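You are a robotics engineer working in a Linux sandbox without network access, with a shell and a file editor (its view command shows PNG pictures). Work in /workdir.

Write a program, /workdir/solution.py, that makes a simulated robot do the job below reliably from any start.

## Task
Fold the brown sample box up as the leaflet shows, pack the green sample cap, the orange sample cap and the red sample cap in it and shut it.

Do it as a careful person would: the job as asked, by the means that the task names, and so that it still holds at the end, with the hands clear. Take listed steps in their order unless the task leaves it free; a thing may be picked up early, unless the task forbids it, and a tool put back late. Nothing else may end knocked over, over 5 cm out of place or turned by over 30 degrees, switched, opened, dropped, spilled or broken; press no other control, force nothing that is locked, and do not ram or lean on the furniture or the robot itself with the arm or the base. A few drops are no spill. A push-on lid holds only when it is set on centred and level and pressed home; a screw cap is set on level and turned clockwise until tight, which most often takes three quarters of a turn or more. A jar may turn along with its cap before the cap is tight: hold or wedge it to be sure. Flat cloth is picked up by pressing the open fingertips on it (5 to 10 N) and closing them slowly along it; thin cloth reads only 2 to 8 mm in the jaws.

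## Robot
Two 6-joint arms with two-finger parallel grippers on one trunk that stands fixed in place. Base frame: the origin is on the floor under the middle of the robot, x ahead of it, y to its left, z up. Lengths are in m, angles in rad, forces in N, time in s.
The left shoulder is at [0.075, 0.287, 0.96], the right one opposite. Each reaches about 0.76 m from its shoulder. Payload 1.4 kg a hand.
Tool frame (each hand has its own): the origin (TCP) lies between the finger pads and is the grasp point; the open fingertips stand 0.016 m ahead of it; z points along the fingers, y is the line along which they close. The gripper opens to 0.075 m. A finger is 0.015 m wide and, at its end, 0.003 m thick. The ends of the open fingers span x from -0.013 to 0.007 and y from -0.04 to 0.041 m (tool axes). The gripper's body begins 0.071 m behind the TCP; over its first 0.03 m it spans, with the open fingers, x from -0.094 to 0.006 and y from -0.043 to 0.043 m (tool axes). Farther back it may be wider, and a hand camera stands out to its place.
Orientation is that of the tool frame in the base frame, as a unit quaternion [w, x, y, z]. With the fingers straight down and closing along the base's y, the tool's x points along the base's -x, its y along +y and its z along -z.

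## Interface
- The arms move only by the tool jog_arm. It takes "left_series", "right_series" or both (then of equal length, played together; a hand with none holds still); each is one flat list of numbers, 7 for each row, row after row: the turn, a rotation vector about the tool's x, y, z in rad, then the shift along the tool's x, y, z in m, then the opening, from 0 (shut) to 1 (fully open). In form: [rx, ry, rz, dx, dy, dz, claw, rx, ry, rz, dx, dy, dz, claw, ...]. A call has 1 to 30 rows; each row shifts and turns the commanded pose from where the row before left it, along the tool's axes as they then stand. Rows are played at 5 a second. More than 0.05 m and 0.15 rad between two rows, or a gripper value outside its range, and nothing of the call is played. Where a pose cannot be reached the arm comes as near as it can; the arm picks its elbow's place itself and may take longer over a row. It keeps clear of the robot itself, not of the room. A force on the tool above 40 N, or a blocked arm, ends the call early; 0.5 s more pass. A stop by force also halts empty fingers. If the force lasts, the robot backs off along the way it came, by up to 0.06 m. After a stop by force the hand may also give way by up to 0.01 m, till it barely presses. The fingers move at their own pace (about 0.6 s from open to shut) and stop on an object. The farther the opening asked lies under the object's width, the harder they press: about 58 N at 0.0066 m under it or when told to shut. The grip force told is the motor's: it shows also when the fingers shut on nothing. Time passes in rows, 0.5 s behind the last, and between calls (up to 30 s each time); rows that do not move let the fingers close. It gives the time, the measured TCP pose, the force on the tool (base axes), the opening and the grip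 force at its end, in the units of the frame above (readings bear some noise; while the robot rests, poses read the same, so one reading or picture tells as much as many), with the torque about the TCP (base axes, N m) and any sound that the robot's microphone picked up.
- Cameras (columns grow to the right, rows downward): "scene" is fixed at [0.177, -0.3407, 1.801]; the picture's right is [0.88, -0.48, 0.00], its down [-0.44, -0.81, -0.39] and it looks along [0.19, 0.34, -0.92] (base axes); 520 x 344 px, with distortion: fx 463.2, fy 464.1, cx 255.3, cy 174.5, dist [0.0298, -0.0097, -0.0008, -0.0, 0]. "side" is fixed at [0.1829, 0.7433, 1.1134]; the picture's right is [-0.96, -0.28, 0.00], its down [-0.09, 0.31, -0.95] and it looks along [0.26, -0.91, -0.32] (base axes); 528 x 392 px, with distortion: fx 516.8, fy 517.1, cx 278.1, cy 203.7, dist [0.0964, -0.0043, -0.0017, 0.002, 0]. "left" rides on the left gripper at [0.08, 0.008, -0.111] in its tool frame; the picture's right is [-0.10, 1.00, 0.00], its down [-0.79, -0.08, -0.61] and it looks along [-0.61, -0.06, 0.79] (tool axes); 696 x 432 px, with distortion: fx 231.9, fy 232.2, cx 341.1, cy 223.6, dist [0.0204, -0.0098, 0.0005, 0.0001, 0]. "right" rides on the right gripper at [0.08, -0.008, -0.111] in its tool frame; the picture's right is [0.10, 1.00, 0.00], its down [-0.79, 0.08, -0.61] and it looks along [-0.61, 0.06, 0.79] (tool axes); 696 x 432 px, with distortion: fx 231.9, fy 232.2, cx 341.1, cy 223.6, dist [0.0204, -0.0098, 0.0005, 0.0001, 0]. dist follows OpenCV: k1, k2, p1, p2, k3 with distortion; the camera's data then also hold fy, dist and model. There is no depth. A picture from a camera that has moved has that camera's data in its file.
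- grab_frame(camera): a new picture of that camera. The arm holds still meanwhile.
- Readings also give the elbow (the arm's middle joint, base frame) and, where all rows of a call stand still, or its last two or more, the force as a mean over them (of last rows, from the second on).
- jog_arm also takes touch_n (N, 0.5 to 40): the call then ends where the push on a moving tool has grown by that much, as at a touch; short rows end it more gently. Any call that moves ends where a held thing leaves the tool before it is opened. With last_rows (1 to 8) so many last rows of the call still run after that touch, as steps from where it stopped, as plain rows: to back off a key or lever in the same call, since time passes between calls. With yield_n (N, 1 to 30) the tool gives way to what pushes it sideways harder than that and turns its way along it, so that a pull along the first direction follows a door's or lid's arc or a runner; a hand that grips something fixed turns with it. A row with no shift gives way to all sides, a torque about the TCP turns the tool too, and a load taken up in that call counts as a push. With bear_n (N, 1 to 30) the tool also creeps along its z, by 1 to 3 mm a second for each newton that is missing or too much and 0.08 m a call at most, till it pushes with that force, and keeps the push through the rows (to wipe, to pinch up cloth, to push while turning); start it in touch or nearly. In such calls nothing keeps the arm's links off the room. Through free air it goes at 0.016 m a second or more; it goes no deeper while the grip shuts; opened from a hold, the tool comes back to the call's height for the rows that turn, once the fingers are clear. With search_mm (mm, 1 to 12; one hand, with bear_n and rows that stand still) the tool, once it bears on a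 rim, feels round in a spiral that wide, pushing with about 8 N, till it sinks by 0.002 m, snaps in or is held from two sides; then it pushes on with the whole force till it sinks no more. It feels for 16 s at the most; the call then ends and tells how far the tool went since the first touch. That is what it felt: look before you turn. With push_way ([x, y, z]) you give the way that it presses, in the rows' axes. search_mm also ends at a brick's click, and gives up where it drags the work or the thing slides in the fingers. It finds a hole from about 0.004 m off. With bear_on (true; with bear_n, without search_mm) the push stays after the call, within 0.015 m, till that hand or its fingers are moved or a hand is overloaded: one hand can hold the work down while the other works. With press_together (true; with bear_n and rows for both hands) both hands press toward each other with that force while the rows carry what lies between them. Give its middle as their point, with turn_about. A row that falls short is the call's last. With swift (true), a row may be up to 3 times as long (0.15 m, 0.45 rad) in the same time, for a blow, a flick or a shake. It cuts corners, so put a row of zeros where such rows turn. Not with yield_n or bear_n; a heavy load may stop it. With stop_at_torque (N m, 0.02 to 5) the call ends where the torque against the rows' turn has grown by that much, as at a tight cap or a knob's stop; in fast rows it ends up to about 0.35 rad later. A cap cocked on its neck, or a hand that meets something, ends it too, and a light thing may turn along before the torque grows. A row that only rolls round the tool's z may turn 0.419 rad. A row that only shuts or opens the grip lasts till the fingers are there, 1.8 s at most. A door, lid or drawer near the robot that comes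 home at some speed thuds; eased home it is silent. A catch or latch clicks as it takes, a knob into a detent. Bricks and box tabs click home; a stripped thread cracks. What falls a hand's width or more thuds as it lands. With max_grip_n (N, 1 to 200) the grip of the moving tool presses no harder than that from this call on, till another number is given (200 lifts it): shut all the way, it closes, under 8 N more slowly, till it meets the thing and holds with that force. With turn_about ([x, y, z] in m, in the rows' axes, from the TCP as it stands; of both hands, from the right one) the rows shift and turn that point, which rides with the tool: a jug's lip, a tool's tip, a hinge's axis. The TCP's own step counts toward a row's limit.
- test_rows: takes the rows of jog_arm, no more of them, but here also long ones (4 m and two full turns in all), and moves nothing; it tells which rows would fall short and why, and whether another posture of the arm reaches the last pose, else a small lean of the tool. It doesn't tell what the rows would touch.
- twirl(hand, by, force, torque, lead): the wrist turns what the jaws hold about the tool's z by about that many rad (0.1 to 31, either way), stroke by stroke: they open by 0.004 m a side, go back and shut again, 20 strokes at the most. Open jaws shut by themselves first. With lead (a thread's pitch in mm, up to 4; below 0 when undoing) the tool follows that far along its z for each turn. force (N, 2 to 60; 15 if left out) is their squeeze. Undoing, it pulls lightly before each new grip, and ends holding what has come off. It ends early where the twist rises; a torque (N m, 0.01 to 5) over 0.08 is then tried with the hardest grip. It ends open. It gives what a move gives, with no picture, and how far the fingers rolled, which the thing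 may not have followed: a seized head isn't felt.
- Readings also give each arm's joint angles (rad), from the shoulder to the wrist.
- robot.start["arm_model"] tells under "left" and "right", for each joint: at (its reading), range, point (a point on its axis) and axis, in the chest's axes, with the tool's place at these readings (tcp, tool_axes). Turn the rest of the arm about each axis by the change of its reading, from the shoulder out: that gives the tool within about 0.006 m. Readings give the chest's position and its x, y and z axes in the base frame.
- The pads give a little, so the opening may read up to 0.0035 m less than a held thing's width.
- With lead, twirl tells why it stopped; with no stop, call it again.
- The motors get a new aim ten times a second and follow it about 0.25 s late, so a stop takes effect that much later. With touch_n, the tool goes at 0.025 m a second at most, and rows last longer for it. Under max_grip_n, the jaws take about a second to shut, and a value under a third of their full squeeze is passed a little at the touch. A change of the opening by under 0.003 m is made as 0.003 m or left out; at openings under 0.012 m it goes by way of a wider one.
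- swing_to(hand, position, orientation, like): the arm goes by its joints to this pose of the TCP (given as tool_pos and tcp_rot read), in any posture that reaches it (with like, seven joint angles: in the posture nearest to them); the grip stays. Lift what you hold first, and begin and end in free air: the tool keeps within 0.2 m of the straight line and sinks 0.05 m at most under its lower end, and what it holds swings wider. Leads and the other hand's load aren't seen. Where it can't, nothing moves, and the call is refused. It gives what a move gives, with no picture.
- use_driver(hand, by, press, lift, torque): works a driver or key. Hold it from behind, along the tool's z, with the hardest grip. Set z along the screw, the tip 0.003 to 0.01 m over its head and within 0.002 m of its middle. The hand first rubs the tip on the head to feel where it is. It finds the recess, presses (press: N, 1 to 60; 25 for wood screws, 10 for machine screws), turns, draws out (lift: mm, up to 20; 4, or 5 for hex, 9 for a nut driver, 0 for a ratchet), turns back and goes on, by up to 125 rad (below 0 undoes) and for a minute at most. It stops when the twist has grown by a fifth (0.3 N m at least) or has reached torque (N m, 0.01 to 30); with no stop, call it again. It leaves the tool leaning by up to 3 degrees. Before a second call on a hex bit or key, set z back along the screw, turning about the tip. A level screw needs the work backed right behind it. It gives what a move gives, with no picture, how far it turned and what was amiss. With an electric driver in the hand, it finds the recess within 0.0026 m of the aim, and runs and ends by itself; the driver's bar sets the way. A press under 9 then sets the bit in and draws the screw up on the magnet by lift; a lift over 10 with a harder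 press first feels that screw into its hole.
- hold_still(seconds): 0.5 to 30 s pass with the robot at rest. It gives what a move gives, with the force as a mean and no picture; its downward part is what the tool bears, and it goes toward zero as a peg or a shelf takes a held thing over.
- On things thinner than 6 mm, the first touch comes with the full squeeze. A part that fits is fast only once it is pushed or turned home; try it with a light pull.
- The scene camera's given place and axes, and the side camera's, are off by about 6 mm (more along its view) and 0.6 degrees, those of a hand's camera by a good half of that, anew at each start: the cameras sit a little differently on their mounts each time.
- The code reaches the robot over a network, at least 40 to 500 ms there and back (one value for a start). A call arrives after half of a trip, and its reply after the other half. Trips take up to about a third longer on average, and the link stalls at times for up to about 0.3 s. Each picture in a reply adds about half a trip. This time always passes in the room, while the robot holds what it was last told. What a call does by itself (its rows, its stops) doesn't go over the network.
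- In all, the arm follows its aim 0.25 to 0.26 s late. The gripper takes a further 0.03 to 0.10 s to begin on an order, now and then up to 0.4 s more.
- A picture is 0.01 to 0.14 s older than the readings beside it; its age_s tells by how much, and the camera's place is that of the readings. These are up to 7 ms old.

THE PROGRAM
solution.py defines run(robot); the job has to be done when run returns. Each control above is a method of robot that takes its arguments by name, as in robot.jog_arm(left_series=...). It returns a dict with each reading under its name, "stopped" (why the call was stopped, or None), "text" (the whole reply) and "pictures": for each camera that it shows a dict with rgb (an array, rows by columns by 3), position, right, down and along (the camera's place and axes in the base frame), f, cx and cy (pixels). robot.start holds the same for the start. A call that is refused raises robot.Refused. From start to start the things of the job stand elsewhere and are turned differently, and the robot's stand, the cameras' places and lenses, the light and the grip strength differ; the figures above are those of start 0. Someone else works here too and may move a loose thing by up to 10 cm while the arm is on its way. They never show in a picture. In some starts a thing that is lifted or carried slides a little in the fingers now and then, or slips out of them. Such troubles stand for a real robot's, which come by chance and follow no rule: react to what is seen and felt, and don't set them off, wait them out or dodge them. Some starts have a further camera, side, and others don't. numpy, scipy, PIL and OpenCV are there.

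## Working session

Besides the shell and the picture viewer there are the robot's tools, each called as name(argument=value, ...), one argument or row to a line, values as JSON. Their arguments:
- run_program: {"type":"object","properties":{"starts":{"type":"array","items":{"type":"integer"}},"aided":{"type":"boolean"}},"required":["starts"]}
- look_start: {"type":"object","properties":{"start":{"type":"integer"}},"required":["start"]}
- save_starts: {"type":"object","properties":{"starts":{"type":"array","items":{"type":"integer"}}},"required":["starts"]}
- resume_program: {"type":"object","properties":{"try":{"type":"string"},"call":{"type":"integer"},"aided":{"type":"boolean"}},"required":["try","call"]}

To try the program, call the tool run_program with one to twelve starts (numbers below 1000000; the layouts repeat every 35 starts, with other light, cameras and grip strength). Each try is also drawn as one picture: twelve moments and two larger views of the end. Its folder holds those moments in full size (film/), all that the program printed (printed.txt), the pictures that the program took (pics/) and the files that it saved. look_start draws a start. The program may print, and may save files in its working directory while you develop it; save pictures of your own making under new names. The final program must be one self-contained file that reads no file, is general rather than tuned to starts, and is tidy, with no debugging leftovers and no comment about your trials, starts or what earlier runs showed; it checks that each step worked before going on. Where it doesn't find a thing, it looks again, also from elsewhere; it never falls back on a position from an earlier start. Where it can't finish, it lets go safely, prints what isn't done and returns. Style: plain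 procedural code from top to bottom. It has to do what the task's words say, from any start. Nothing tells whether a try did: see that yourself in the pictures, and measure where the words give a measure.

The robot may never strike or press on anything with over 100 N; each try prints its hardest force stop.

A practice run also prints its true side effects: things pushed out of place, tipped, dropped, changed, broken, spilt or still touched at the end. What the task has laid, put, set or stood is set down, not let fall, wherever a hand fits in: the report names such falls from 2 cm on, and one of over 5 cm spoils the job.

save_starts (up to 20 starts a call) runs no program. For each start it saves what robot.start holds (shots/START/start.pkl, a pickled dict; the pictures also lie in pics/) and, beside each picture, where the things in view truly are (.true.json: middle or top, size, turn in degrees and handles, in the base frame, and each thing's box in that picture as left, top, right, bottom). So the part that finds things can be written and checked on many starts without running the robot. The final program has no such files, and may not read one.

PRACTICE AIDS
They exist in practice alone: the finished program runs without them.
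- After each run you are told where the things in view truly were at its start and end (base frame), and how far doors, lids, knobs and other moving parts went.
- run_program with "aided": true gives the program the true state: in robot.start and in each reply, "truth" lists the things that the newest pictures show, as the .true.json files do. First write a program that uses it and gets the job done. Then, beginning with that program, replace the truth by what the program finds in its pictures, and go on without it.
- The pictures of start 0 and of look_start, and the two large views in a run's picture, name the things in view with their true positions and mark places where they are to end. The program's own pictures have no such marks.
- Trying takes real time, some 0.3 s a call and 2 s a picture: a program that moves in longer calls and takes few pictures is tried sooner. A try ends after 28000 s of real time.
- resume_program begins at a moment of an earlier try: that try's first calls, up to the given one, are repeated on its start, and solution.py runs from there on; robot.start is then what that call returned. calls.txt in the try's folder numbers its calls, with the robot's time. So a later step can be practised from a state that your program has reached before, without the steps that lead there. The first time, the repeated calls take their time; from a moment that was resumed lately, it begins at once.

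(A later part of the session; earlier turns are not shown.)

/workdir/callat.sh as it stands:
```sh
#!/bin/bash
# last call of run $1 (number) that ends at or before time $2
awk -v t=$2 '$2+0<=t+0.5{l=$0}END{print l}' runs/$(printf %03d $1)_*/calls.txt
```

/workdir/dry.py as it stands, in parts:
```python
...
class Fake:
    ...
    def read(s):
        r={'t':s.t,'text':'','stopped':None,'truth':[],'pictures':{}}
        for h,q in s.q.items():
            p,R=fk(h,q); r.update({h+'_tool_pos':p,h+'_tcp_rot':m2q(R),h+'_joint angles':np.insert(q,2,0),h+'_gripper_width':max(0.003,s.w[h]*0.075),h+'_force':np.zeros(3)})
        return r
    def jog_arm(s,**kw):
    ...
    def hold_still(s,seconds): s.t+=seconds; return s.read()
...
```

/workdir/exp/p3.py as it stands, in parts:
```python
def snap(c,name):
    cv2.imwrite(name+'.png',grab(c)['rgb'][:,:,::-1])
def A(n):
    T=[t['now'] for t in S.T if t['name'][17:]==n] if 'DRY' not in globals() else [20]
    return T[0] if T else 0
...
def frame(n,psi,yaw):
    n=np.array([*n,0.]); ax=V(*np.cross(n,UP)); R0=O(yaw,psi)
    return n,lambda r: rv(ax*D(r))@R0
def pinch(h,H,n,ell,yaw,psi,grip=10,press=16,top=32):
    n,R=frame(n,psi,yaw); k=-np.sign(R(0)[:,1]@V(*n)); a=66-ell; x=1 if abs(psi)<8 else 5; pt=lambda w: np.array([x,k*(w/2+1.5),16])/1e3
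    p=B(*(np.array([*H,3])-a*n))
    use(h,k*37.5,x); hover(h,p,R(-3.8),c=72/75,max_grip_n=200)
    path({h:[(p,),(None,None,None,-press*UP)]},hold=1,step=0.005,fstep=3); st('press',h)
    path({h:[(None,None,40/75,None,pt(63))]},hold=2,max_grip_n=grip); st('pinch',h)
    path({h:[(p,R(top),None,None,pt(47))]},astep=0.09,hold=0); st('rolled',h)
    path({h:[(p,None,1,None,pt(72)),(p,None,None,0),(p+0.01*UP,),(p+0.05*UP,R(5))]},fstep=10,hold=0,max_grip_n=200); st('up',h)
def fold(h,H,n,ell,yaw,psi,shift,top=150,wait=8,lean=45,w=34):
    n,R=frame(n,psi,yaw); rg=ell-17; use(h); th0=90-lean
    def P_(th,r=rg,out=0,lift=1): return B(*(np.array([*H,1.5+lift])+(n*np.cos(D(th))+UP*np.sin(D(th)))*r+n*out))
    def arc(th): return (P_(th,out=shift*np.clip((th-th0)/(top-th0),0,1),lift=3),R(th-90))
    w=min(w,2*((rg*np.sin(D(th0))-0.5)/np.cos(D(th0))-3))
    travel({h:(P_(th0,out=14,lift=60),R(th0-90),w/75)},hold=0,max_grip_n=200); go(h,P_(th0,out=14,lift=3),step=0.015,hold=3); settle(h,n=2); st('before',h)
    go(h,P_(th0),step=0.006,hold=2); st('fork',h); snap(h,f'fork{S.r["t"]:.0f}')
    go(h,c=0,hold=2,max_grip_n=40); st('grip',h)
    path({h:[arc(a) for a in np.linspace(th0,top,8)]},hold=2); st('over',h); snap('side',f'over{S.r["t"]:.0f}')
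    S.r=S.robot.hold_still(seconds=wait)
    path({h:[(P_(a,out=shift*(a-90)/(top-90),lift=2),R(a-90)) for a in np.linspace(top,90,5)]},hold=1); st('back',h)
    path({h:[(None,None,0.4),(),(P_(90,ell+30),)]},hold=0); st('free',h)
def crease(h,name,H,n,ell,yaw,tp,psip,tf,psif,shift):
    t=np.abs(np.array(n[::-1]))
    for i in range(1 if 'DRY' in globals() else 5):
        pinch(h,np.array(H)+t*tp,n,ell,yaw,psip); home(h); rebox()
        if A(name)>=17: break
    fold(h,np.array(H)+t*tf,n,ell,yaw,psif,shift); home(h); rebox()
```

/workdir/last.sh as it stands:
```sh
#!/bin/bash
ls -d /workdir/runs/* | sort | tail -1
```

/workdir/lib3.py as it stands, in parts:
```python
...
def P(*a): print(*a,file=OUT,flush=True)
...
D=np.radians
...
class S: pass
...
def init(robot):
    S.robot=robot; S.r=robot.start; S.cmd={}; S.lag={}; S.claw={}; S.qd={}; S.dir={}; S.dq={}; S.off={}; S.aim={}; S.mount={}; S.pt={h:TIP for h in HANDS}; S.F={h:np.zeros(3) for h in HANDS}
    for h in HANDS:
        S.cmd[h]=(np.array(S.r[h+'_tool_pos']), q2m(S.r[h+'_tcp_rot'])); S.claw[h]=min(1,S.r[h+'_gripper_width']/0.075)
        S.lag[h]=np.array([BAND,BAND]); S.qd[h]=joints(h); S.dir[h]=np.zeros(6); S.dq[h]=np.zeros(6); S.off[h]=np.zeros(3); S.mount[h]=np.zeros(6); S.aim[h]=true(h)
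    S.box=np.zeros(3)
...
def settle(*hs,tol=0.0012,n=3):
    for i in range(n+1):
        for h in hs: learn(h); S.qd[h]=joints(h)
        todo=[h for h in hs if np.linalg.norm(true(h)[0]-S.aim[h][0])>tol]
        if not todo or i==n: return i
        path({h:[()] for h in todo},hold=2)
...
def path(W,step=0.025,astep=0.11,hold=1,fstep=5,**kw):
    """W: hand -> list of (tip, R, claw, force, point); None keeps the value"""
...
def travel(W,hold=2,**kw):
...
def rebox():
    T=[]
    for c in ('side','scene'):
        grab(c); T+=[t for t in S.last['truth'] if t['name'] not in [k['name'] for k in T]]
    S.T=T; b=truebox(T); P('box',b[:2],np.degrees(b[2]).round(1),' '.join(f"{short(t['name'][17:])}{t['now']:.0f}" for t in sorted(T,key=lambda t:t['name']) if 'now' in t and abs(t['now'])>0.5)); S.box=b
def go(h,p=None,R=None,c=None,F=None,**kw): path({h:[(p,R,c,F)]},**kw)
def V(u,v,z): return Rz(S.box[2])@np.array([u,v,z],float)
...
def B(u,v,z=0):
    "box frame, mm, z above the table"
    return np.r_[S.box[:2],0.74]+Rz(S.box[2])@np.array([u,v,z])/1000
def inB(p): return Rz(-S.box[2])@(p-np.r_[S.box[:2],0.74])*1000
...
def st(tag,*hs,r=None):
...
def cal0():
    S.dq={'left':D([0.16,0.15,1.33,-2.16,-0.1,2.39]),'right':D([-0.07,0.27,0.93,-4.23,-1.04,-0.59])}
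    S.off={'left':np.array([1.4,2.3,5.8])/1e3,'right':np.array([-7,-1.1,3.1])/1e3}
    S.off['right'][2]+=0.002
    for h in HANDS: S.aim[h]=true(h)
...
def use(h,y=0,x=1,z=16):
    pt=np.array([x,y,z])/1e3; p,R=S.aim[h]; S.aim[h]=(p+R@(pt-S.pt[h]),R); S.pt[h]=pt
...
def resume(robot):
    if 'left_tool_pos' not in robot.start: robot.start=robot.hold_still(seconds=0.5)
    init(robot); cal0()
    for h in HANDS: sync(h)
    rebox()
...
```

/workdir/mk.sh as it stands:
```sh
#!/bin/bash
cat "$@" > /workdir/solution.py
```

resume_program(
  try="016_start0",
  call=12,
  aided=true,
)

```text
start 0: the program ran to its end; ended at 191 s after 80 calls; force stops 0; side effects: none; picture: runs/029_start0/film.png
truly, at the start (base frame, m): brown sample box middle [0.378, 0.014, 0.741], turned -88.0 degrees; sample cap middle [0.31, 0.229, 0.753], turned -104.0 degrees; brown sample box inside top [0.38, 0.014, 0.743], turned -88.0 degrees; sample cap middle [0.351, -0.22, 0.753], turned 77.0 degrees; sample cap middle [0.515, -0.219, 0.753], turned 14.0 degrees; brown sample box left front ear middle [0.285, 0.133, 0.741], turned to 0.0 degrees (shut 90.0, open 0.0); brown sample box wall top middle [0.267, 0.01, 0.741], turned to -0.0 degrees (shut 90.0, open 0.0); brown sample box inner wall middle [0.244, 0.009, 0.741], turned to 0.0 degrees (shut 90.0, open 0.0); brown sample box front wall middle [0.291, 0.011, 0.741], turned to -0.0 degrees (shut 90.0, open 0.0); brown sample box left side middle [0.374, 0.136, 0.741], turned to 0.0 degrees (shut 90.0, open 0.0); brown sample box right front ear middle [0.294, -0.111, 0.741], turned to 0.0 degrees (shut 90.0, open 0.0); brown sample box left back ear middle [0.46, 0.139, 0.741], turned to 0.0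 degrees (shut 90.0, open 0.0); brown sample box back wall middle [0.465, 0.017, 0.741], turned to -0.0 degrees (shut 90.0, open 0.0); brown sample box right side middle [0.383, -0.108, 0.741], turned to 0.0 degrees (shut 90.0, open 0.0); brown sample box right back ear middle [0.469, -0.104, 0.741], turned to 0.0 degrees (shut 90.0, open 0.0); brown sample box left lid wing middle [0.546, 0.133, 0.741], turned to 0.0 degrees (shut 90.0, open 0.0)
truly, at the end (base frame, m): brown sample box middle [0.399, -0.01, 0.742], turned -90.0 degrees; sample cap middle [0.248, 0.419, 0.753], turned -133.0 degrees; brown sample box inside top [0.401, -0.01, 0.743], turned -90.0 degrees; sample cap middle [0.459, -0.331, 0.753], turned 77.0 degrees; sample cap middle [0.512, -0.223, 0.753], turned 16.0 degrees; brown sample box right front ear middle [0.31, -0.115, 0.762], turned to -1.2 degrees (shut 90.0, open 0.0); brown sample box right side middle [0.399, -0.114, 0.762], turned to 82.5 degrees (shut 90.0, open 0.0); brown sample box left front ear middle [0.31, 0.111, 0.748], turned to -0.0 degrees (shut 90.0, open 0.0); brown sample box left side middle [0.399, 0.111, 0.748], turned to 17.8 degrees (shut 90.0, open 0.0); brown sample box right back ear middle [0.485, -0.115, 0.762], turned to -1.4 degrees (shut 90.0, open 0.0); brown sample box left back ear middle [0.486, 0.111, 0.748], turned to 0.3 degrees (shut 90.0, open 0.0); brown sample box front wall middle [0.312, -0.01, 0.742], turned to 0.2 degrees (shut 90.0, open 0.0); brown sample box wall top middle [0.288, -0.01, 0.742], turned to -0.0 degrees (shut 90.0, open 0.0); brown sample box inner wall middle [0.264, -0.01, 0.742], turned to -0.0 degrees (shut 90.0, open 0.0); brown sample box right lid wing middle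 [0.57, -0.123, 0.742], turned to 0.0 degrees (shut 90.0, open 0.0); leaflet middle [0.504, 0.6, 0.873], turned -90.0 degrees
truly, parts that move: brown sample box left front ear turns from 90 (shut) to 0 (open) degrees: 0 at the start, 0 to 0 on the way, -0 at the end; brown sample box wall top turns from 90 (shut) to 0 (open) degrees: -0 at the start, -0 to -0 on the way, -0 at the end; brown sample box inner wall turns from 90 (shut) to 0 (open) degrees: 0 at the start, 0 to 0 on the way, -0 at the end; brown sample box front wall turns from 90 (shut) to 0 (open) degrees: -0 at the start, -0 to 0.3 on the way, 0.2 at the end; brown sample box left side turns from 90 (shut) to 0 (open) degrees: 0 at the start, 0 to 54.3 on the way, 17.8 at the end; brown sample box right front ear turns from 90 (shut) to 0 (open) degrees: 0 at the start, -6.4 to 0.1 on the way, -1.2 at the end; brown sample box left back ear turns from 90 (shut) to 0 (open) degrees: 0 at the start, 0 to 0.3 on the way, 0.3 at the end; brown sample box back wall turns from 90 (shut) to 0 (open) degrees: -0 at the start, -0 to 0.4 on the way, -0 at the end
```

```bash
cd /workdir; cat $(./last.sh)/out.txt
```

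```text
box [0.3782 0.0142] 2.2 
box [0.3782 0.0141] 2.2 
press      t46 l[18.2 80.   1.1] e[-1.8  3.5 -1.9] r[ 2.   0.  -0.3] w71 g0 F[-1. -2. 19.]  box[0. 0.] 0.0
pinch      t48 l[16.7 82.2  1. ] e[-3.3  5.7 -2. ] r[ 2.1  0.7 -0.3] w60 g12 F[-3.  2. 17.]  box[0. 4.] -0.1
rolled     t50 l[18.5 79.1  1.5] e[-1.5  2.6 -1.5] r[-0.2  1.3 -0.5] w44 g0 F[-2.  3. 16.] LS4 box[0. 4.] 0.0
up         t53 l[19.4 82.  51.7] e[-0.6  5.5 -1.3] r[1.8 0.4 0.7] w75 g0 F[ 3. -4.  0.] LS4 box[0. 4.] -0.2
box [0.3784 0.0183] 2.0 LS4
press      t67 l[17.7 80.2  0.8] e[-2.3  3.7 -2.2] r[ 2.1 -0.2 -0.3] w72 g0 F[-1. -2. 20.] LS4 box[-0.  0.] 0.2
pinch      t68 l[17.2 82.1  0.7] e[-2.8  5.6 -2.3] r[ 2.2  0.8 -0.4] w61 g12 F[-3.  2. 18.] LS5 box[-0.  4.] 0.2
rolled     t71 l[18.  84.3  2.9] e[-2.   7.8 -0.1] r[0.6 1.9 0.1] w49 g6 F[-3.  5. 17.] LS54 box[0. 2.] -0.1
up         t73 l[19.4 82.2 50.6] e[-0.6  5.7 -2.4] r[1.7 0.4 0.6] w74 g0 F[ 3. -2. -1.] LS23 box[-0. -7.] 0.6
box [0.3787 0.0113] 2.6 LS23
before     t83 l[ 34.4 132.1  21.1] e[-0.6 -0.3 -0.4] r[-0.2  0.3  0. ] w34 g0 F[ 1. -0. -1.] LS23 box[ 0. -0.] 0.0
fork       t85 l[ 37.9 118.1  22. ] e[ 2.9 -0.4  2.5] r[-0.3 -0.6 -0.2] w34 g0 F[-2.  1.  2.] LS23 box[1. 0.] -0.6
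grip       t88 l[ 40.6 117.6  22.6] e[ 5.6 -0.9  3.1] r[-0.1 -0.9  0.1] w0 g0 F[-2.  1.  2.] LS24 box[  1. -19.] -0.0
over       t94 l[ 37.4 138.4  18.1] e[ 2.4 -2.3  1.6] r[-0.9 -0.1  0.3] w0 g0 F[-3.  5.  2.] LS17 box[  1. -19.] -0.0
back       t107 l[ 35.2 102.   26.7] e[ 0.2  0.5 -0.8] r[ 0.2 -0.1  0.1] w0 g0 F[ 4. -3. -2.] LS17 box[ -0. -17.] 0.5
free       t109 l[43.2 95.7 76.3] e[ 8.2 -5.8  2.8] r[-1.2 -1.6 -0.4] w30 g0 F[-1.  0. -2.] LS17 box[ -0. -17.] 0.5
box [ 0.3794 -0.0061] 3.2 LS17
press      t122 r[ 19.  -79.9   0.8] e[-1.  -3.4 -2.2] r[-1.6 -0.4  0.1] w71 g0 F[-1.  2. 19.] LS17 box[ 0. -0.] -0.1
pinch      t124 r[ 19.6 -81.6   1. ] e[-0.4 -5.1 -2. ] r[-1.8  0.2  0.1] w61 g13 F[-3. -2. 18.] LS17 box[ 0. -4.] -0.3
rolled     t126 r[ 19.1 -77.6  -0.6] e[-0.9 -1.1 -3.6] r[-0.   0.6  0.4] w40 g0 F[-2. -4. 16.] LS17 RS6 box[ 1. -5.] -0.3
up         t129 r[ 19.5 -81.1  50.4] e[-0.5 -4.6 -2.6] r[-1.8 -0.  -0.6] w75 g0 F[ 4.  1. -1.] LS17 RS6 box[ 1. -4.] -0.3
box [ 0.3802 -0.0104] 2.9 LS17 RS6
press      t143 r[ 20.5 -78.4   0.9] e[ 0.5 -1.9 -2.1] r[-1.7 -0.6  0.2] w72 g0 F[-1.  4. 19.] LS17 RS6 box[0. 0.] 0.0
pinch      t144 r[ 20.9 -81.7   0.7] e[ 0.9 -5.2 -2.3] r[-1.9 -0.3  0.1] w63 g6 F[-4. -2. 18.] LS18 RS6 box[ 0. -4.] 0.2
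rolled     t147 r[ 20.7 -82.9   2.5] e[ 0.7 -6.4 -0.5] r[-0.6  0.7 -0.1] w50 g5 F[-3. -4. 18.] LS18 RS58 box[ 0. -3.] 0.2
up         t150 r[ 20.1 -80.6  51.9] e[ 0.1 -4.1 -1.1] r[-1.6 -0.  -0.6] w75 g0 F[ 3.  3. -0.] LS18 RS26 box[1. 7.] -0.3
box [ 0.3804 -0.0033] 2.5 LS18 RS26
before     t161 r[  35.2 -132.2   20.6] e[ 0.2  0.3 -0.8] r[0.1 0.  0. ] w34 g0 F[ 1. -1.  2.] LS18 RS26 box[0. 0.] 0.0
fork       t163 r[  33.7 -117.7   20.7] e[-1.3  0.8  1.2] r[ 0.3  0.3 -0.2] w34 g0 F[ 1. -1.  3.] LS18 RS26 box[0. 0.] 0.0
grip       t166 r[  33.5 -116.4   21.2] e[-1.5  2.1  1.7] r[ 1.   0.5 -0.4] w2 g35 F[-0. -1.  3.] LS18 RS33 box[-0. 14.] 0.6
over       t172 r[  42.6 -134.    28.1] e[ 7.6  6.7 11.6] r[ 0.2 -2.5  1.2] w2 g34 F[-2. -4.  5.] LS18 RBE-4 RFE-4 RS138 box[ 12. -61.] -3.4
back       t185 r[  49.2 -107.    39.3] e[14.2 -5.5 11.8] r[-1.5 -3.4 -1.1] w2 g31 F[3. 2. 4.] LS18 RBE-1 RFE-1 RS95 box[18. -9.] -2.5
free       t187 r[  41.9 -100.    74.4] e[6.9 1.5 0.9] r[ 1.  -1.4  0.1] w30 g0 F[-0.  0. -1.] LS18 RBE-1 RFE-1 RS82 box[18. -8.] -2.5
box [ 0.3989 -0.0103] -0.0 LS18 RBE-1 RFE-1 RS82
```

```bash
cd /workdir; cat mont.py | head -20; ls runs/029_start0; python - <<'E'
import cv2,numpy as np
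d='/workdir/runs/029_start0/'
a=[cv2.imread(d+n) for n in ('fork85.png','fork163.png')]
a=[cv2.resize(x[60:330,160:520],None,fx=1.6,fy=1.6) for x in a]
b=cv2.imread(d+'over172.png')
cv2.imwrite('/workdir/v/a.png',np.vstack([np.hstack(a),np.pad(b,((0,0),(0,a[0].shape[1]*2-b.shape[1]),(0,0)))]))
E
```

```text
import sys,glob
from PIL import Image, ImageDraw
def mont(files,out='v/m.png',cols=3,scale=1.0,rot=False,crop=None):
    ims=[Image.open(f).convert('RGB') for f in files]
    if crop: ims=[i.crop(crop) for i in ims]
    w=int(max(i.width for i in ims)*scale);h=int(max(i.height for i in ims)*scale)
    W=Image.new('RGB',(w*cols,h*((len(ims)+cols-1)//cols)))
    for k,(f,im) in enumerate(zip(files,ims)):
        im=im.resize((int(im.width*scale),int(im.height*scale)),Image.LANCZOS)
        ImageDraw.Draw(im).text((3,3),f.split('/')[-1],fill=(255,255,0))
        W.paste(im,((k%cols)*w,(k//cols)*h))
    W.save(out)
if __name__=='__main__':
    mont(sys.argv[3:],cols=int(sys.argv[1]),scale=float(sys.argv[2]))
calls.txt
film
film.png
fork163.png
fork85.png
log.pkl
out.txt
over172.png
over94.png
pics
printed.txt
solution.py
```

View /workdir/v/a.png

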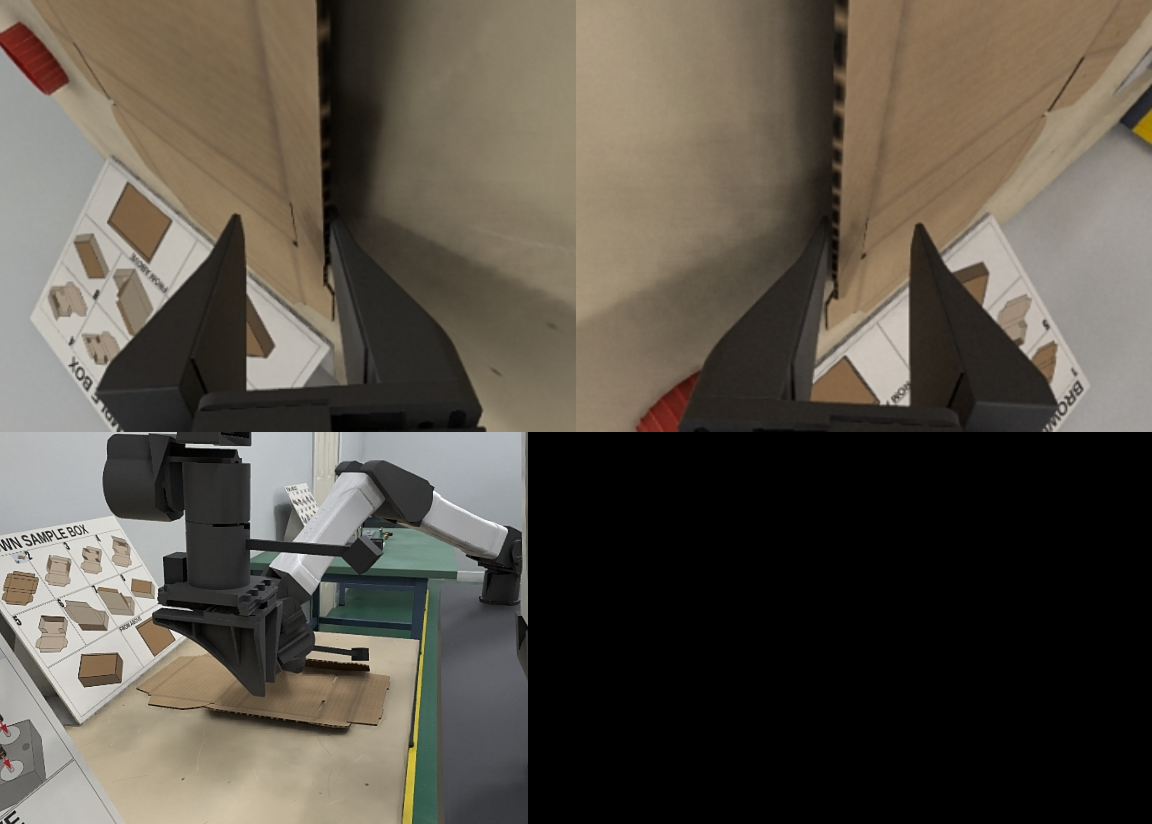

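```bash
cd /workdir; ./callat.sh 029_start0 85.3; sed -n '36,48p' runs/029_start0/calls.txt; cat > exp/e22.py <<'E'
def run(robot):
    if 'left_tool_pos' not in robot.start: robot.start=robot.hold_still(seconds=0.5)
    init(robot); cal0(); rebox(); h='left'
    for w in (30,26,22,18,14,10,6,0):
        S.r=robot.jog_arm(left_series=[0,0,0,0,0,0,w/75]*2,max_grip_n=40); st(f'w{w}',h); P([ (t['name'][17:],np.round(inB(np.array(t['centre'])),1),t.get('tilt')) for t in S.r['truth'] if t['name'] in('brown sample box','brown sample box left side')])
        cv2.imwrite(f'w{w}.png',S.r['pictures']['left']['rgb'][:,:,::-1]) if 'left' in S.r['pictures'] else snap('left',f'w{w}')
E
./mk.sh lib3.py exp/p3.py exp/e22.py
```

```text
36 68.3 s jog_arm
37 70.6 s jog_arm
38 73.3 s jog_arm
39 75.7 s jog_arm
40 76.1 s grab_frame
41 76.7 s grab_frame
42 79.5 s jog_arm
43 81.9 s jog_arm
44 83.4 s jog_arm
45 85.2 s jog_arm
46 85.7 s grab_frame
47 88.2 s jog_arm
48 93.8 s jog_arm./callat.sh: line 3: printf: 029_start0: invalid octal number
awk: fatal: cannot open file `runs/002_*/calls.txt' for reading: No such file or directory
```

resume_program(
  try="029_start0",
  call=45,
  aided=true,
)

```text
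start 0: the program ran to its end; ended at 102 s after 18 calls; force stops 0; side effects: none; picture: runs/030_start0/film.png
truly, at the start (base frame, m): brown sample box middle [0.378, 0.014, 0.741], turned -88.0 degrees; sample cap middle [0.31, 0.229, 0.753], turned -104.0 degrees; brown sample box inside top [0.38, 0.014, 0.743], turned -88.0 degrees; sample cap middle [0.351, -0.22, 0.753], turned 77.0 degrees; sample cap middle [0.515, -0.219, 0.753], turned 14.0 degrees; brown sample box left front ear middle [0.285, 0.133, 0.741], turned to 0.0 degrees (shut 90.0, open 0.0); brown sample box wall top middle [0.267, 0.01, 0.741], turned to -0.0 degrees (shut 90.0, open 0.0); brown sample box inner wall middle [0.244, 0.009, 0.741], turned to 0.0 degrees (shut 90.0, open 0.0); brown sample box front wall middle [0.291, 0.011, 0.741], turned to -0.0 degrees (shut 90.0, open 0.0); brown sample box left side middle [0.374, 0.136, 0.741], turned to 0.0 degrees (shut 90.0, open 0.0); brown sample box right front ear middle [0.294, -0.111, 0.741], turned to 0.0 degrees (shut 90.0, open 0.0); brown sample box left back ear middle [0.46, 0.139, 0.741], turned to 0.0 degrees (shut 90.0, open 0.0); brown sample box back wall middle [0.465, 0.017, 0.741], turned to -0.0 degrees (shut 90.0, open 0.0); brown sample box right side middle [0.383, -0.108, 0.741], turned to 0.0 degrees (shut 90.0, open 0.0); brown sample box right back ear middle [0.469, -0.104, 0.741], turned to 0.0 degrees (shut 90.0, open 0.0); brown sample box left lid wing middle [0.546, 0.133, 0.741], turned to 0.0 degrees (shut 90.0, open 0.0)
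truly, at the end (base frame, m): brown sample box middle [0.382, -0.007, 0.742], turned -88.0 degrees; sample cap middle [0.248, 0.419, 0.753], turned -133.0 degrees; brown sample box inside top [0.383, -0.007, 0.743], turned -88.0 degrees; sample cap middle [0.459, -0.331, 0.753], turned 77.0 degrees; sample cap middle [0.515, -0.219, 0.753], turned 14.0 degrees; brown sample box left side middle [0.377, 0.113, 0.75], turned to 23.5 degrees (shut 90.0, open 0.0); brown sample box left back ear middle [0.464, 0.116, 0.75], turned to 0.2 degrees (shut 90.0, open 0.0); brown sample box left front ear middle [0.289, 0.109, 0.75], turned to -0.0 degrees (shut 90.0, open 0.0); brown sample box left lid wing middle [0.549, 0.111, 0.742], turned to 0.0 degrees (shut 90.0, open 0.0); brown sample box back wall middle [0.469, -0.004, 0.742], turned to -0.0 degrees (shut 90.0, open 0.0); brown sample box front wall middle [0.295, -0.011, 0.742], turned to 0.3 degrees (shut 90.0, open 0.0); brown sample box lid middle [0.551, -0.001, 0.742], turned to -0.0 degrees (shut 90.0, open 0.0); brown sample box wall top middle [0.271, -0.011, 0.742], turned to -0.0 degrees (shut 90.0, open 0.0); brown sample box inner wall middle [0.247, -0.012, 0.742], turned to -0.0 degrees (shut 90.0, open 0.0); brown sample box right front ear middle [0.297, -0.133, 0.742], turned to 0.1 degrees (shut 90.0, open 0.0); brown sample box right side middle [0.386, -0.13, 0.742], turned to 0.0 degrees (shut 90.0, open 0.0)
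truly, parts that move: brown sample box left front ear turns from 90 (shut) to 0 (open) degrees: 0 at the start, 0 to 0 on the way, -0 at the end; brown sample box wall top turns from 90 (shut) to 0 (open) degrees: -0 at the start, -0 to -0 on the way, -0 at the end; brown sample box inner wall turns from 90 (shut) to 0 (open) degrees: 0 at the start, 0 to 0 on the way, -0 at the end; brown sample box front wall turns from 90 (shut) to 0 (open) degrees: -0 at the start, -0 to 0.3 on the way, 0.3 at the end; brown sample box left side turns from 90 (shut) to 0 (open) degrees: 0 at the start, 0 to 54.3 on the way, 23.5 at the end; brown sample box right front ear turns from 90 (shut) to 0 (open) degrees: 0 at the start, 0 to 0.1 on the way, 0.1 at the end; brown sample box left back ear turns from 90 (shut) to 0 (open) degrees: 0 at the start, 0 to 0.2 on the way, 0.2 at the end; brown sample box back wall turns from 90 (shut) to 0 (open) degrees: -0 at the start, -0 to 0.2 on the way, -0 at the end
```

```bash
cd /workdir; cat callat.sh; d=$(./last.sh); cat $d/out.txt; python - <<E
import cv2,numpy as np
d='/workdir/$d/'.replace('/workdir//workdir','/workdir')
a=[cv2.resize(cv2.imread(d+f'w{w}.png')[140:260,290:410],None,fx=2.4,fy=2.4,interpolation=cv2.INTER_CUBIC) for w in (30,26,22,18,14,10,6,0)]
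cv2.imwrite('/workdir/v/a.png',np.clip(np.vstack([np.hstack(a[:4]),np.hstack(a[4:])])*1.6,0,255))
E
```

```text
#!/bin/bash
# last call of run $1 (number) that ends at or before time $2
awk -v t=$2 '$2+0<=t+0.5{l=$0}END{print l}' runs/$(printf %03d $1)_*/calls.txt
box [0.3794 0.0114] 2.0 LS23
w30        t88 l[ 37.3 118.8  22. ] e[ 1.3  0.5 -0.1] r[ 0.2 -0.1  0.2] w30 g0 F[-2.  1.  2.] LS23 box[ 0. -3.] 0.1
[('', array([ 0.5, -3.4,  2. ]), 0), ('left side', array([  0.7, 117.6,  10. ]), None)]
w26        t90 l[ 37.8 119.3  21.4] e[ 1.9  0.9 -0.6] r[ 0.5 -0.1  0.5] w26 g0 F[-2.  1.  2.] LS23 box[ 1. -5.] -0.2
[('', array([ 0.4, -5.4,  2. ]), 0), ('left side', array([  0.7, 115.6,  10. ]), None)]
w22        t92 l[ 38.3 118.4  21.8] e[ 2.3  0.1 -0.2] r[ 0.4 -0.2  0.3] w22 g0 F[-3.  1.  2.] LS23 box[ 1. -8.] 0.1
[('', array([ 1.3, -8.5,  2. ]), 0), ('left side', array([  1.6, 112.6,  10. ]), None)]
w18        t94 l[ 38.3 118.4  21.8] e[ 2.3  0.1 -0.2] r[ 0.4 -0.2  0.3] w18 g0 F[-3.  1.  2.] LS23 box[  2. -10.] -0.2
[('', array([  1.2, -10.5,   2. ]), 0), ('left side', array([  1.5, 110.6,  11. ]), None)]
w14        t95 l[ 39.1 118.2  22.2] e[ 3.2 -0.1  0.2] r[ 0.4 -0.3  0.4] w14 g0 F[-3.  1.  2.] LS24 box[  2. -13.] 0.0
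[('', array([  1.1, -12.4,   2. ]), 0), ('left side', array([  1.4, 107.6,  11. ]), None)]
w10        t97 l[ 39.5 118.2  22.4] e[ 3.5 -0.1  0.4] r[ 0.4 -0.5  0.3] w9 g0 F[-2.  1.  2.] LS24 box[  2. -16.] -0.0
[('', array([  2. , -16.5,   2. ]), 0), ('left side', array([  2.3, 104.6,  11. ]), None)]
w6         t99 l[ 39.1 118.2  21.8] e[ 3.1 -0.1 -0.3] r[ 0.4 -0.3  0.4] w6 g0 F[-2.  1.  2.] LS24 box[  2. -19.] 0.0
[('', array([  1.9, -18.5,   2. ]), 0), ('left side', array([  1.2, 101.6,  10. ]), None)]
w0         t101 l[ 39.1 118.2  21.8] e[ 3.1 -0.1 -0.3] r[ 0.4 -0.3  0.4] w0 g5 F[-2.  0.  2.] LS24 box[  2. -19.] 0.0
[('', array([  1.9, -18.5,   2. ]), 0), ('left side', array([  1.2, 101.6,  10. ]), None)][ WARN:0@0.074] global loadsave.cpp:1063 imwrite_ Unsupported depth image for selected encoder is fallbacked to CV_8U.
```

View /workdir/v/a.png

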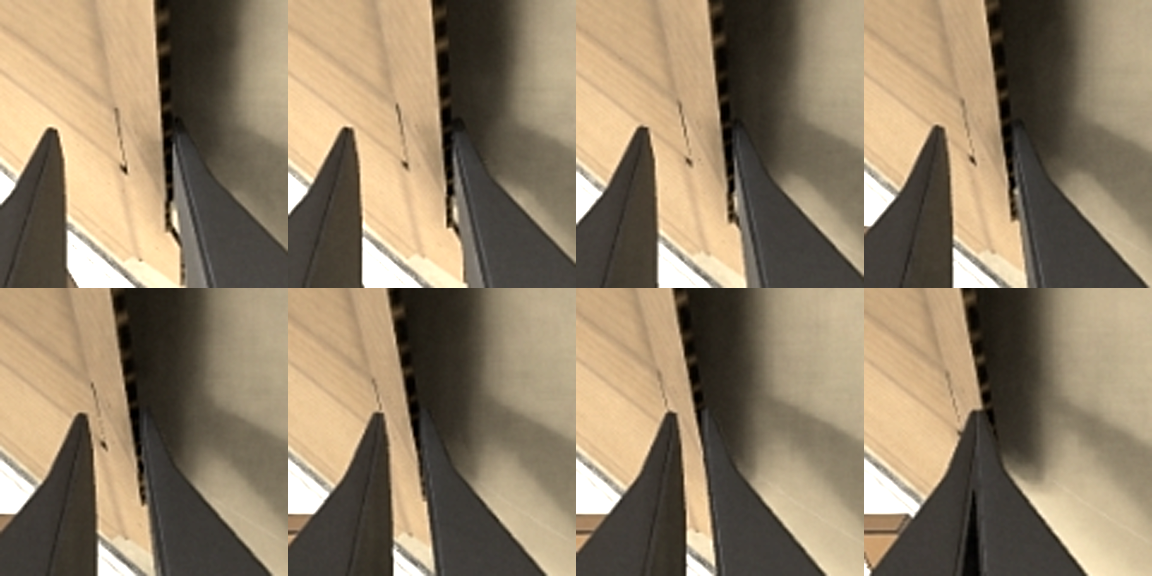

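```bash
cd /workdir; python - <<'E'
s=open('exp/p3.py').read()
a=s.index("def fold("); b=s.index("def crease(")
s=s[:a]+'''def fold(h,H,n,ell,yaw,psi,shift,top=152,wait=8,th0=28,w=30,rg=19):
    n,R=frame(n,psi,yaw); k=np.sign(R(0)[:,1]@V(*n)); x=1 if abs(psi)<8 else 5; pt=lambda w: np.array([x,k*w/2,16])/1e3
    Q=lambda s,z: B(*(np.array([*H,z])+n*s))
    def arc(th,out): return (Q(rg*np.cos(D(th))+out,3+rg*np.sin(D(th))),R(th-90))
    use(h,k*w/2,x)
    travel({h:(Q(ell+8,60),R(th0-90),w/75)},hold=0,max_grip_n=200); go(h,Q(ell+8,7),step=0.015,hold=3); settle(h,n=2); st('before',h)
    path({h:[(Q(ell+2,4.5),),(Q(rg+2,4.5),)]},step=0.006,hold=2); st('fork',h); snap(h,f'fork{S.r["t"]:.0f}')
    path({h:[(None,None,None,None,pt(w-14)),(None,None,0,None,pt(-8))]},hold=2,max_grip_n=50); st('grip',h); use(h,0,x)
    path({h:[arc(a,shift*(a-th0)/(top-th0)) for a in np.linspace(th0+10,top,8)]},hold=2); st('over',h); snap('side',f'over{S.r["t"]:.0f}')
    S.r=S.robot.hold_still(seconds=wait)
    path({h:[arc(a,shift*(a-90)/(top-90)) for a in np.linspace(top,90,5)]},hold=1); st('back',h)
    path({h:[(None,None,0.4),(),(Q(0,ell+30),)]},hold=0); st('free',h)
'''+s[b:].replace("        pinch(h,np","        if A(name)>=19 and 'DRY' not in globals(): break\n        pinch(h,np").replace("        if A(name)>=17: break\n","")
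open('exp/p3.py','w').write(s)
E
cat > exp/e21.py <<'E'
def run(robot):
    resume(robot)
    crease('left','left side',(0,101.5),(0,1),41,0,20,10,35,22,70)
    crease('right','right side',(0,-101.5),(0,-1),41,0,20,10,35,22,70)
    crease('left','left lid wing',(170,97),(0,1),32,0,-12,30,-10,30,85)
E
./mk.sh lib3.py exp/p3.py exp/e21.py; python dry.py 0.378 0.014 2
```

```text
grip       t29 arms 446 plate 111 table 1 joint 34  <<<
over       t35 arms 210 plate 110 table 12 joint 7
back       t47 arms 209 plate 111 table 12 joint 7
grip       t81 arms 408 plate 128 table 2 joint 35  <<<
['run:235', 'crease:231', 'fold:222'] right joint limit [ 0.4184 -0.1394  0.7519] [ 44.1611  79.7712  48.1483  86.9937 150.2009  47.7771]
```

resume_program(
  try="029_start0",
  call=41,
  aided=true,
)

```text
start 0: the program ran to its end; ended at 314 s after 110 calls; force stops 0; side effects: none; picture: runs/031_start0/film.png
truly, at the start (base frame, m): brown sample box middle [0.378, 0.014, 0.741], turned -88.0 degrees; sample cap middle [0.31, 0.229, 0.753], turned -104.0 degrees; brown sample box inside top [0.38, 0.014, 0.743], turned -88.0 degrees; sample cap middle [0.351, -0.22, 0.753], turned 77.0 degrees; sample cap middle [0.515, -0.219, 0.753], turned 14.0 degrees; brown sample box left front ear middle [0.285, 0.133, 0.741], turned to 0.0 degrees (shut 90.0, open 0.0); brown sample box wall top middle [0.267, 0.01, 0.741], turned to -0.0 degrees (shut 90.0, open 0.0); brown sample box inner wall middle [0.244, 0.009, 0.741], turned to 0.0 degrees (shut 90.0, open 0.0); brown sample box front wall middle [0.291, 0.011, 0.741], turned to -0.0 degrees (shut 90.0, open 0.0); brown sample box left side middle [0.374, 0.136, 0.741], turned to 0.0 degrees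 (shut 90.0, open 0.0); brown sample box right front ear middle [0.294, -0.111, 0.741], turned to 0.0 degrees (shut 90.0, open 0.0); brown sample box left back ear middle [0.46, 0.139, 0.741], turned to 0.0 degrees (shut 90.0, open 0.0); brown sample box back wall middle [0.465, 0.017, 0.741], turned to -0.0 degrees (shut 90.0, open 0.0); brown sample box right side middle [0.383, -0.108, 0.741], turned to 0.0 degrees (shut 90.0, open 0.0); brown sample box right back ear middle [0.469, -0.104, 0.741], turned to 0.0 degrees (shut 90.0, open 0.0); brown sample box left lid wing middle [0.546, 0.133, 0.741], turned to 0.0 degrees (shut 90.0, open 0.0)
truly, at the end (base frame, m): brown sample box middle [0.376, 0.031, 0.742], turned -86.0 degrees; sample cap middle [0.248, 0.419, 0.753], turned -133.0 degrees; brown sample box inside top [0.378, 0.031, 0.743], turned -86.0 degrees; sample cap middle [0.459, -0.331, 0.753], turned 77.0 degrees; sample cap middle [0.515, -0.219, 0.753], turned 14.0 degrees; brown sample box left side middle [0.369, 0.133, 0.762], turned to 85.7 degrees (shut 90.0, open 0.0); brown sample box left front ear middle [0.28, 0.133, 0.761], turned to -13.6 degrees (shut 90.0, open 0.0); brown sample box left back ear middle [0.454, 0.145, 0.761], turned to -13.9 degrees (shut 90.0, open 0.0); brown sample box right front ear middle [0.296, -0.084, 0.762], turned to -13.8 degrees (shut 90.0, open 0.0); brown sample box right side middle [0.384, -0.071, 0.762], turned to 88.0 degrees (shut 90.0, open 0.0); brown sample box left lid wing middle [0.539, 0.155, 0.742], turned to -0.0 degrees (shut 90.0, open 0.0); brown sample box right back ear middle [0.47, -0.071, 0.762], turned to -14.2 degrees (shut 90.0, open 0.0); brown sample box front wall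 middle [0.289, 0.024, 0.742], turned to 0.1 degrees (shut 90.0, open 0.0); brown sample box wall top middle [0.265, 0.022, 0.742], turned to 0.0 degrees (shut 90.0, open 0.0); brown sample box back wall middle [0.463, 0.037, 0.742], turned to -0.0 degrees (shut 90.0, open 0.0); brown sample box inner wall middle [0.242, 0.021, 0.742], turned to -0.0 degrees (shut 90.0, open 0.0)
truly, parts that move: brown sample box left front ear turns from 90 (shut) to 0 (open) degrees: 0 at the start, -28.9 to 0 on the way, -13.6 at the end; brown sample box wall top turns from 90 (shut) to 0 (open) degrees: -0 at the start, -0 to -0 on the way, 0 at the end; brown sample box inner wall turns from 90 (shut) to 0 (open) degrees: 0 at the start, 0 to 0 on the way, -0 at the end; brown sample box front wall turns from 90 (shut) to 0 (open) degrees: -0 at the start, -0 to 0.4 on the way, 0.1 at the end; brown sample box left side turns from 90 (shut) to 0 (open) degrees: 0 at the start, 0 to 148.4 on the way, 85.7 at the end; brown sample box right front ear turns from 90 (shut) to 0 (open) degrees: 0 at the start, -29.4 to 0.9 on the way, -13.8 at the end; brown sample box left back ear turns from 90 (shut) to 0 (open) degrees: 0 at the start, -29.6 to 0.2 on the way, -13.9 at the end; brown sample box back wall turns from 90 (shut) to 0 (open) degrees: -0 at the start, -0.4 to 0.3 on the way, -0 at the end
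```

```bash
cd /workdir; cat $(./last.sh)/out.txt
```

```text
box [0.3787 0.0113] 2.6 LS23
before     t86 l[ 34.9 150.1   6.1] e[-0.1 -0.4 -0.9] r[0.1 0.2 0.3] w30 g0 F[-2.  0.  3.] LS23 box[ 0. -0.] 0.0
fork       t88 l[ 33.1 123.8   4.3] e[-1.9  1.3 -0.2] r[0.2 0.  0.1] w30 g0 F[1. 1. 2.] LS23 box[-0. -0.] -0.0
grip       t90 l[ 37.1 118.5  13.5] e[ 2.1 -4.   9. ] r[-1.7 -0.6 -1.1] w2 g58 F[-2. -1.  5.] LS26 box[-1.  1.] -0.9
over       t96 l[ 37.4 143.1  18.6] e[  2.4 -11.6   6.6] r[-3.3 -0.4  1. ] w3 g58 F[-3.  3.  6.] LBE-10 LFE-10 LS143 RS1 box[ 1. 58.] 1.1
back       t110 l[ 33.7 106.3  22.8] e[-1.3  4.8  0.8] r[1.  0.3 0.1] w2 g58 F[ 4. -3. -1.] LBE-14 LFE-14 LS91 RS1 box[-3.  6.] 0.6
free       t111 l[42.4 97.3 73.3] e[ 7.4 -4.2  2.3] r[-1.2 -1.4 -0.3] w30 g0 F[-0.  1. -2.] LBE-14 LFE-14 LS88 RS1 box[-3.  4.] 0.5
box [0.3754 0.0149] 3.2 LBE-14 LFE-14 LS88 RFE1 RS1
press      t125 r[ 20.5 -78.    2.6] e[ 0.5 -1.5 -0.4] r[-0.9 -0.6  0.1] w71 g0 F[-2.  2. 19.] LBE-14 LS88 RFE1 RS1 box[ 0. -0.] -0.1
pinch      t126 r[ 19.2 -81.5   0.6] e[-0.8 -5.  -2.4] r[-1.8  0.   0.1] w60 g12 F[-3. -2. 18.] LBE-14 LS88 RFE1 RS1 box[ 0. -4.] 0.1
rolled     t129 r[ 20.  -84.9   2.9] e[-0.  -8.4 -0.1] r[-1.   1.1  0.1] w49 g0 F[-4. -7.  9.] LBE-14 LS88 RFE1 RS51 box[ 0. -3.] 0.1
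up         t132 r[ 22.3 -80.4  55.2] e[ 2.3 -3.9  2.2] r[-1.3 -0.5 -0.5] w75 g0 F[ 4.  3. -0.] LBE-14 LS88 RFE1 RS21 box[ 0. -0.] -0.3
box [0.3759 0.0146] 2.9 LBE-14 LFE-14 LS88 RFE1 RS21
before     t144 r[  37.3 -150.6    7.3] e[ 2.3 -0.1  0.3] r[ 0.1 -0.5  0. ] w30 g0 F[ 0. -0. -0.] LFE-14 LS88 RFE1 RS21 box[-0.  0.] 0.0
fork       t146 r[  34.8 -123.6    5.9] e[-0.2 -1.1  1.4] r[ 0.2 -0.3  0.1] w30 g0 F[ 1. -2.  2.] LFE-14 LS88 RFE1 RS21 box[-0.  0.] 0.0
grip       t149 r[  33.5 -117.1   14.7] e[-1.5  5.4 10.2] r[ 2.  -0.3  1.2] w2 g58 F[-2.  1.  4.] LBE-14 LS88 RFE1 RS26 box[-1. -0.] 0.9
over       t155 r[  36.2 -144.    17.2] e[ 1.2 10.7  5.2] r[ 3.8 -0.4 -1.2] w3 g58 F[-3. -4.  6.] LBE-14 LS88 RBE-10 RFE-10 RS143 box[  3. -60.] -1.7 z1 tilt1
back       t168 r[  34.4 -101.9   22.3] e[-0.6 -0.4  0.3] r[-0.2  0.3  0. ] w2 g58 F[ 4.  2. -2.] LBE-14 LS88 RBE-14 RFE-14 RS91 box[-1. -1.] 0.0
free       t170 r[ 40.2 -97.8  73.2] e[5.2 3.7 2.2] r[ 1.1 -1.3  0.2] w30 g0 F[-1. -0. -1.] LBE-14 LS88 RBE-14 RFE-14 RS88 box[-1.  0.] 0.2
box [0.3744 0.0147] 3.1 LBE-14 LFE-14 LS88 RBE-14 RFE-14 RS88
press      t183 l[152.2  68.1  -2.9] e[-5.8  5.1 -5.9] r[2.5 0.6 0. ] w72 g0 F[-0. -2. 19.] LBE-14 LFE-14 LS88 RBE-14 RFE-14 RS88 box[-0. -0.] -0.0
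pinch      t184 l[152.6  69.   -2. ] e[-5.4  6.  -5. ] r[2.3 1.1 0.1] w60 g9 F[-3.  1. 17.] LBE-14 LFE-14 LS88 RBE-14 RS88 box[0. 3.] -0.0
rolled     t187 l[154.3  61.9  -1.6] e[-3.7 -1.1 -4.6] r[-0.3  1.2 -0.2] w40 g0 F[-3.  4. 17.] LBE-14 LFE-14 LS88 RBE-14 RS88 box[0. 3.] -0.0
up         t190 l[155.2  69.8  48.4] e[-2.8  6.8 -4.6] r[1.7 0.9 0.5] w75 g0 F[ 5. -2. -1.] LBE-14 LFE-14 LS88 RBE-14 RFE-14 RS88 box[0. 3.] -0.0
box [0.3747 0.0174] 3.1 LBE-14 LFE-14 LS88 RBE-14 RFE-14 RS88
press      t203 l[151.8  67.1  -2.6] e[-6.2  4.1 -5.6] r[ 2.4  0.8 -0.9] w72 g0 F[-1. -3. 20.] LBE-14 LFE-14 LS88 RBE-14 RFE-14 RS88 box[-0. -0.] 0.0
pinch      t204 l[152.1  68.5  -1.5] e[-5.9  5.5 -4.5] r[ 2.3  1.5 -0.7] w62 g12 F[-4.  1. 19.] LBE-14 LFE-14 LLW1 LS88 RBE-14 RS88 box[1. 3.] 0.3
rolled     t207 l[153.9  62.2  -2.2] e[-4.1 -0.8 -5.2] r[-0.5  1.7 -0.8] w40 g0 F[-3.  3. 16.] LBE-14 LFE-14 LS88 RBE-14 RS88 box[1. 3.] 0.3
up         t209 l[156.8  69.9  49.4] e[-1.2  6.9 -3.6] r[1.7 0.9 0.7] w75 g0 F[ 5. -3.  0.] LBE-14 LFE-14 LS88 RBE-14 RFE-14 RS88 box[1. 3.] 0.2
box [0.3751 0.0207] 3.4 LBE-14 LFE-14 LS88 RBE-14 RFE-14 RS88
press      t224 l[153.3  66.2  -2.6] e[-4.7  3.2 -5.6] r[ 2.4  0.4 -0.4] w72 g0 F[-1. -4. 19.] LBE-14 LFE-14 LS88 RBE-14 RS88 box[ 0. -0.] -0.1
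pinch      t226 l[153.9  69.9  -2.1] e[-4.1  6.9 -5.1] r[ 2.4  0.8 -0.2] w63 g7 F[-3.  1. 17.] LBE-14 LFE-14 LS88 RBE-14 RS88 box[1. 3.] 0.2
rolled     t228 l[156.1  61.2  -1.4] e[-1.9 -1.8 -4.4] r[-0.7  1.1 -0.4] w40 g0 F[-4.  3. 17.] LBE-14 LFE-14 LS88 RBE-14 RS88 box[1. 3.] 0.3
up         t231 l[160.3  68.9  50.6] e[ 2.3  5.9 -2.4] r[1.3 0.3 0.8] w75 g0 F[ 5. -2. -0.] LBE-14 LFE-14 LS88 RBE-14 RFE-14 RS88 box[0. 3.] 0.3
box [0.3754 0.0241] 3.7 LBE-14 LFE-14 LS88 RBE-14 RFE-14 RS88
press      t244 l[149.8  66.6  -2.3] e[-8.2  3.6 -5.3] r[ 2.2  0.7 -1.5] w72 g0 F[-0. -4. 20.] LBE-14 LFE-14 LS88 RBE-14 RS88 box[ 0. -0.] -0.0
pinch      t245 l[150.3  70.   -2.3] e[-7.7  7.  -5.3] r[ 2.3  1.3 -1.2] w62 g8 F[-3.  1. 18.] LBE-14 LFE-14 LS88 RBE-14 RS88 box[1. 3.] 0.2
rolled     t247 l[152.5  62.9  -2. ] e[-5.5 -0.1 -5. ] r[-0.3  2.1 -0.6] w40 g0 F[-3.  3. 17.] LBE-14 LFE-14 LS88 RBE-14 RS88 box[1. 3.] 0.3
up         t250 l[157.8  65.1  49.3] e[-0.2  2.1 -3.7] r[0.3 0.6 0.3] w75 g0 F[ 5. -4. -0.] LBE-14 LFE-14 LS88 RBE-14 RS88 box[1. 3.] 0.3
box [0.3761 0.0277] 4.0 LBE-14 LFE-14 LS88 RBE-14 RFE-14 RS88
press      t265 l[152.4  66.3  -1.7] e[-5.6  3.3 -4.7] r[ 2.3  0.6 -1.1] w71 g0 F[-2. -3. 20.] LBE-14 LFE-14 LS88 RBE-14 RS88 box[ 0. -0.] -0.0
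pinch      t266 l[151.4  68.7  -2.5] e[-6.6  5.7 -5.5] r[ 2.4  1.5 -1.1] w63 g7 F[-4.  1. 19.] LBE-14 LFE-14 LLW1 LS88 RBE-14 RS88 box[1. 3.] 0.2
rolled     t269 l[153.7  62.1  -1.8] e[-4.3 -0.9 -4.8] r[-0.2  1.9 -0.7] w40 g0 F[-3.  2. 16.] LBE-14 LFE-14 LS88 RBE-14 RS88 box[1. 3.] 0.3
up         t272 l[157.7  69.2  49.8] e[-0.3  6.2 -3.2] r[1.7 0.6 0.5] w75 g0 F[ 5. -3. -1.] LBE-14 LFE-14 LS88 RBE-14 RS88 box[1. 3.] 0.2
box [0.3766 0.0307] 4.2 LBE-14 LFE-14 LS88 RBE-14 RFE-14 RS88
before     t284 l[157.2 136.1   4.1] e[-2.8 -0.9 -2.9] r[-0.3  1.  -0.2] w31 g0 F[-0.  0. -2.] LBE-14 LFE-14 LS88 RBE-14 RFE-14 box[-0. -0.] -0.1
fork       t286 l[161.  118.6   6.2] e[1.  0.6 1.7] r[ 0.2 -0.3 -0. ] w31 g0 F[1. 1. 2.] LBE-14 LFE-14 LS88 RBE-14 RFE-14 box[-0. -0.] -0.1
grip       t288 l[159.8 117.1   8.4] e[-0.2 -0.9  3.9] r[-0.2 -0.8 -0.6] w0 g5 F[-3. -1.  3.] LBE-14 LFE-14 LS88 RBE-14 RFE-14 box[-0. -0.] -0.1
over       t294 l[160.5 164.9  13.4] e[ 0.5 -0.4  1.5] r[-0.5 -0.1 -0. ] w0 g5 F[-5.  6.  2.] LBE-14 LFE-14 LS86 RBE-14 RFE-14 RS88 box[0. 0.] 0.1
back       t308 l[160.1  97.6  21.5] e[ 0.1  0.6 -0.5] r[0.4 0.  0.1] w0 g5 F[ 4. -2. -2.] LBE-14 LFE-14 LS86 RBE-14 RS88 box[-0.  0.] 0.1
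free       t310 l[167.4  93.5  65.3] e[ 7.4 -3.5  3.3] r[-0.8 -1.7 -0. ] w30 g0 F[-1.  1. -2.] LBE-14 LFE-14 LS86 RBE-14 RFE-14 RS88 box[-0.  0.] 0.1
box [0.3764 0.0308] 4.2 LBE-14 LFE-14 LS86 RBE-14 RFE-14 RS88
```

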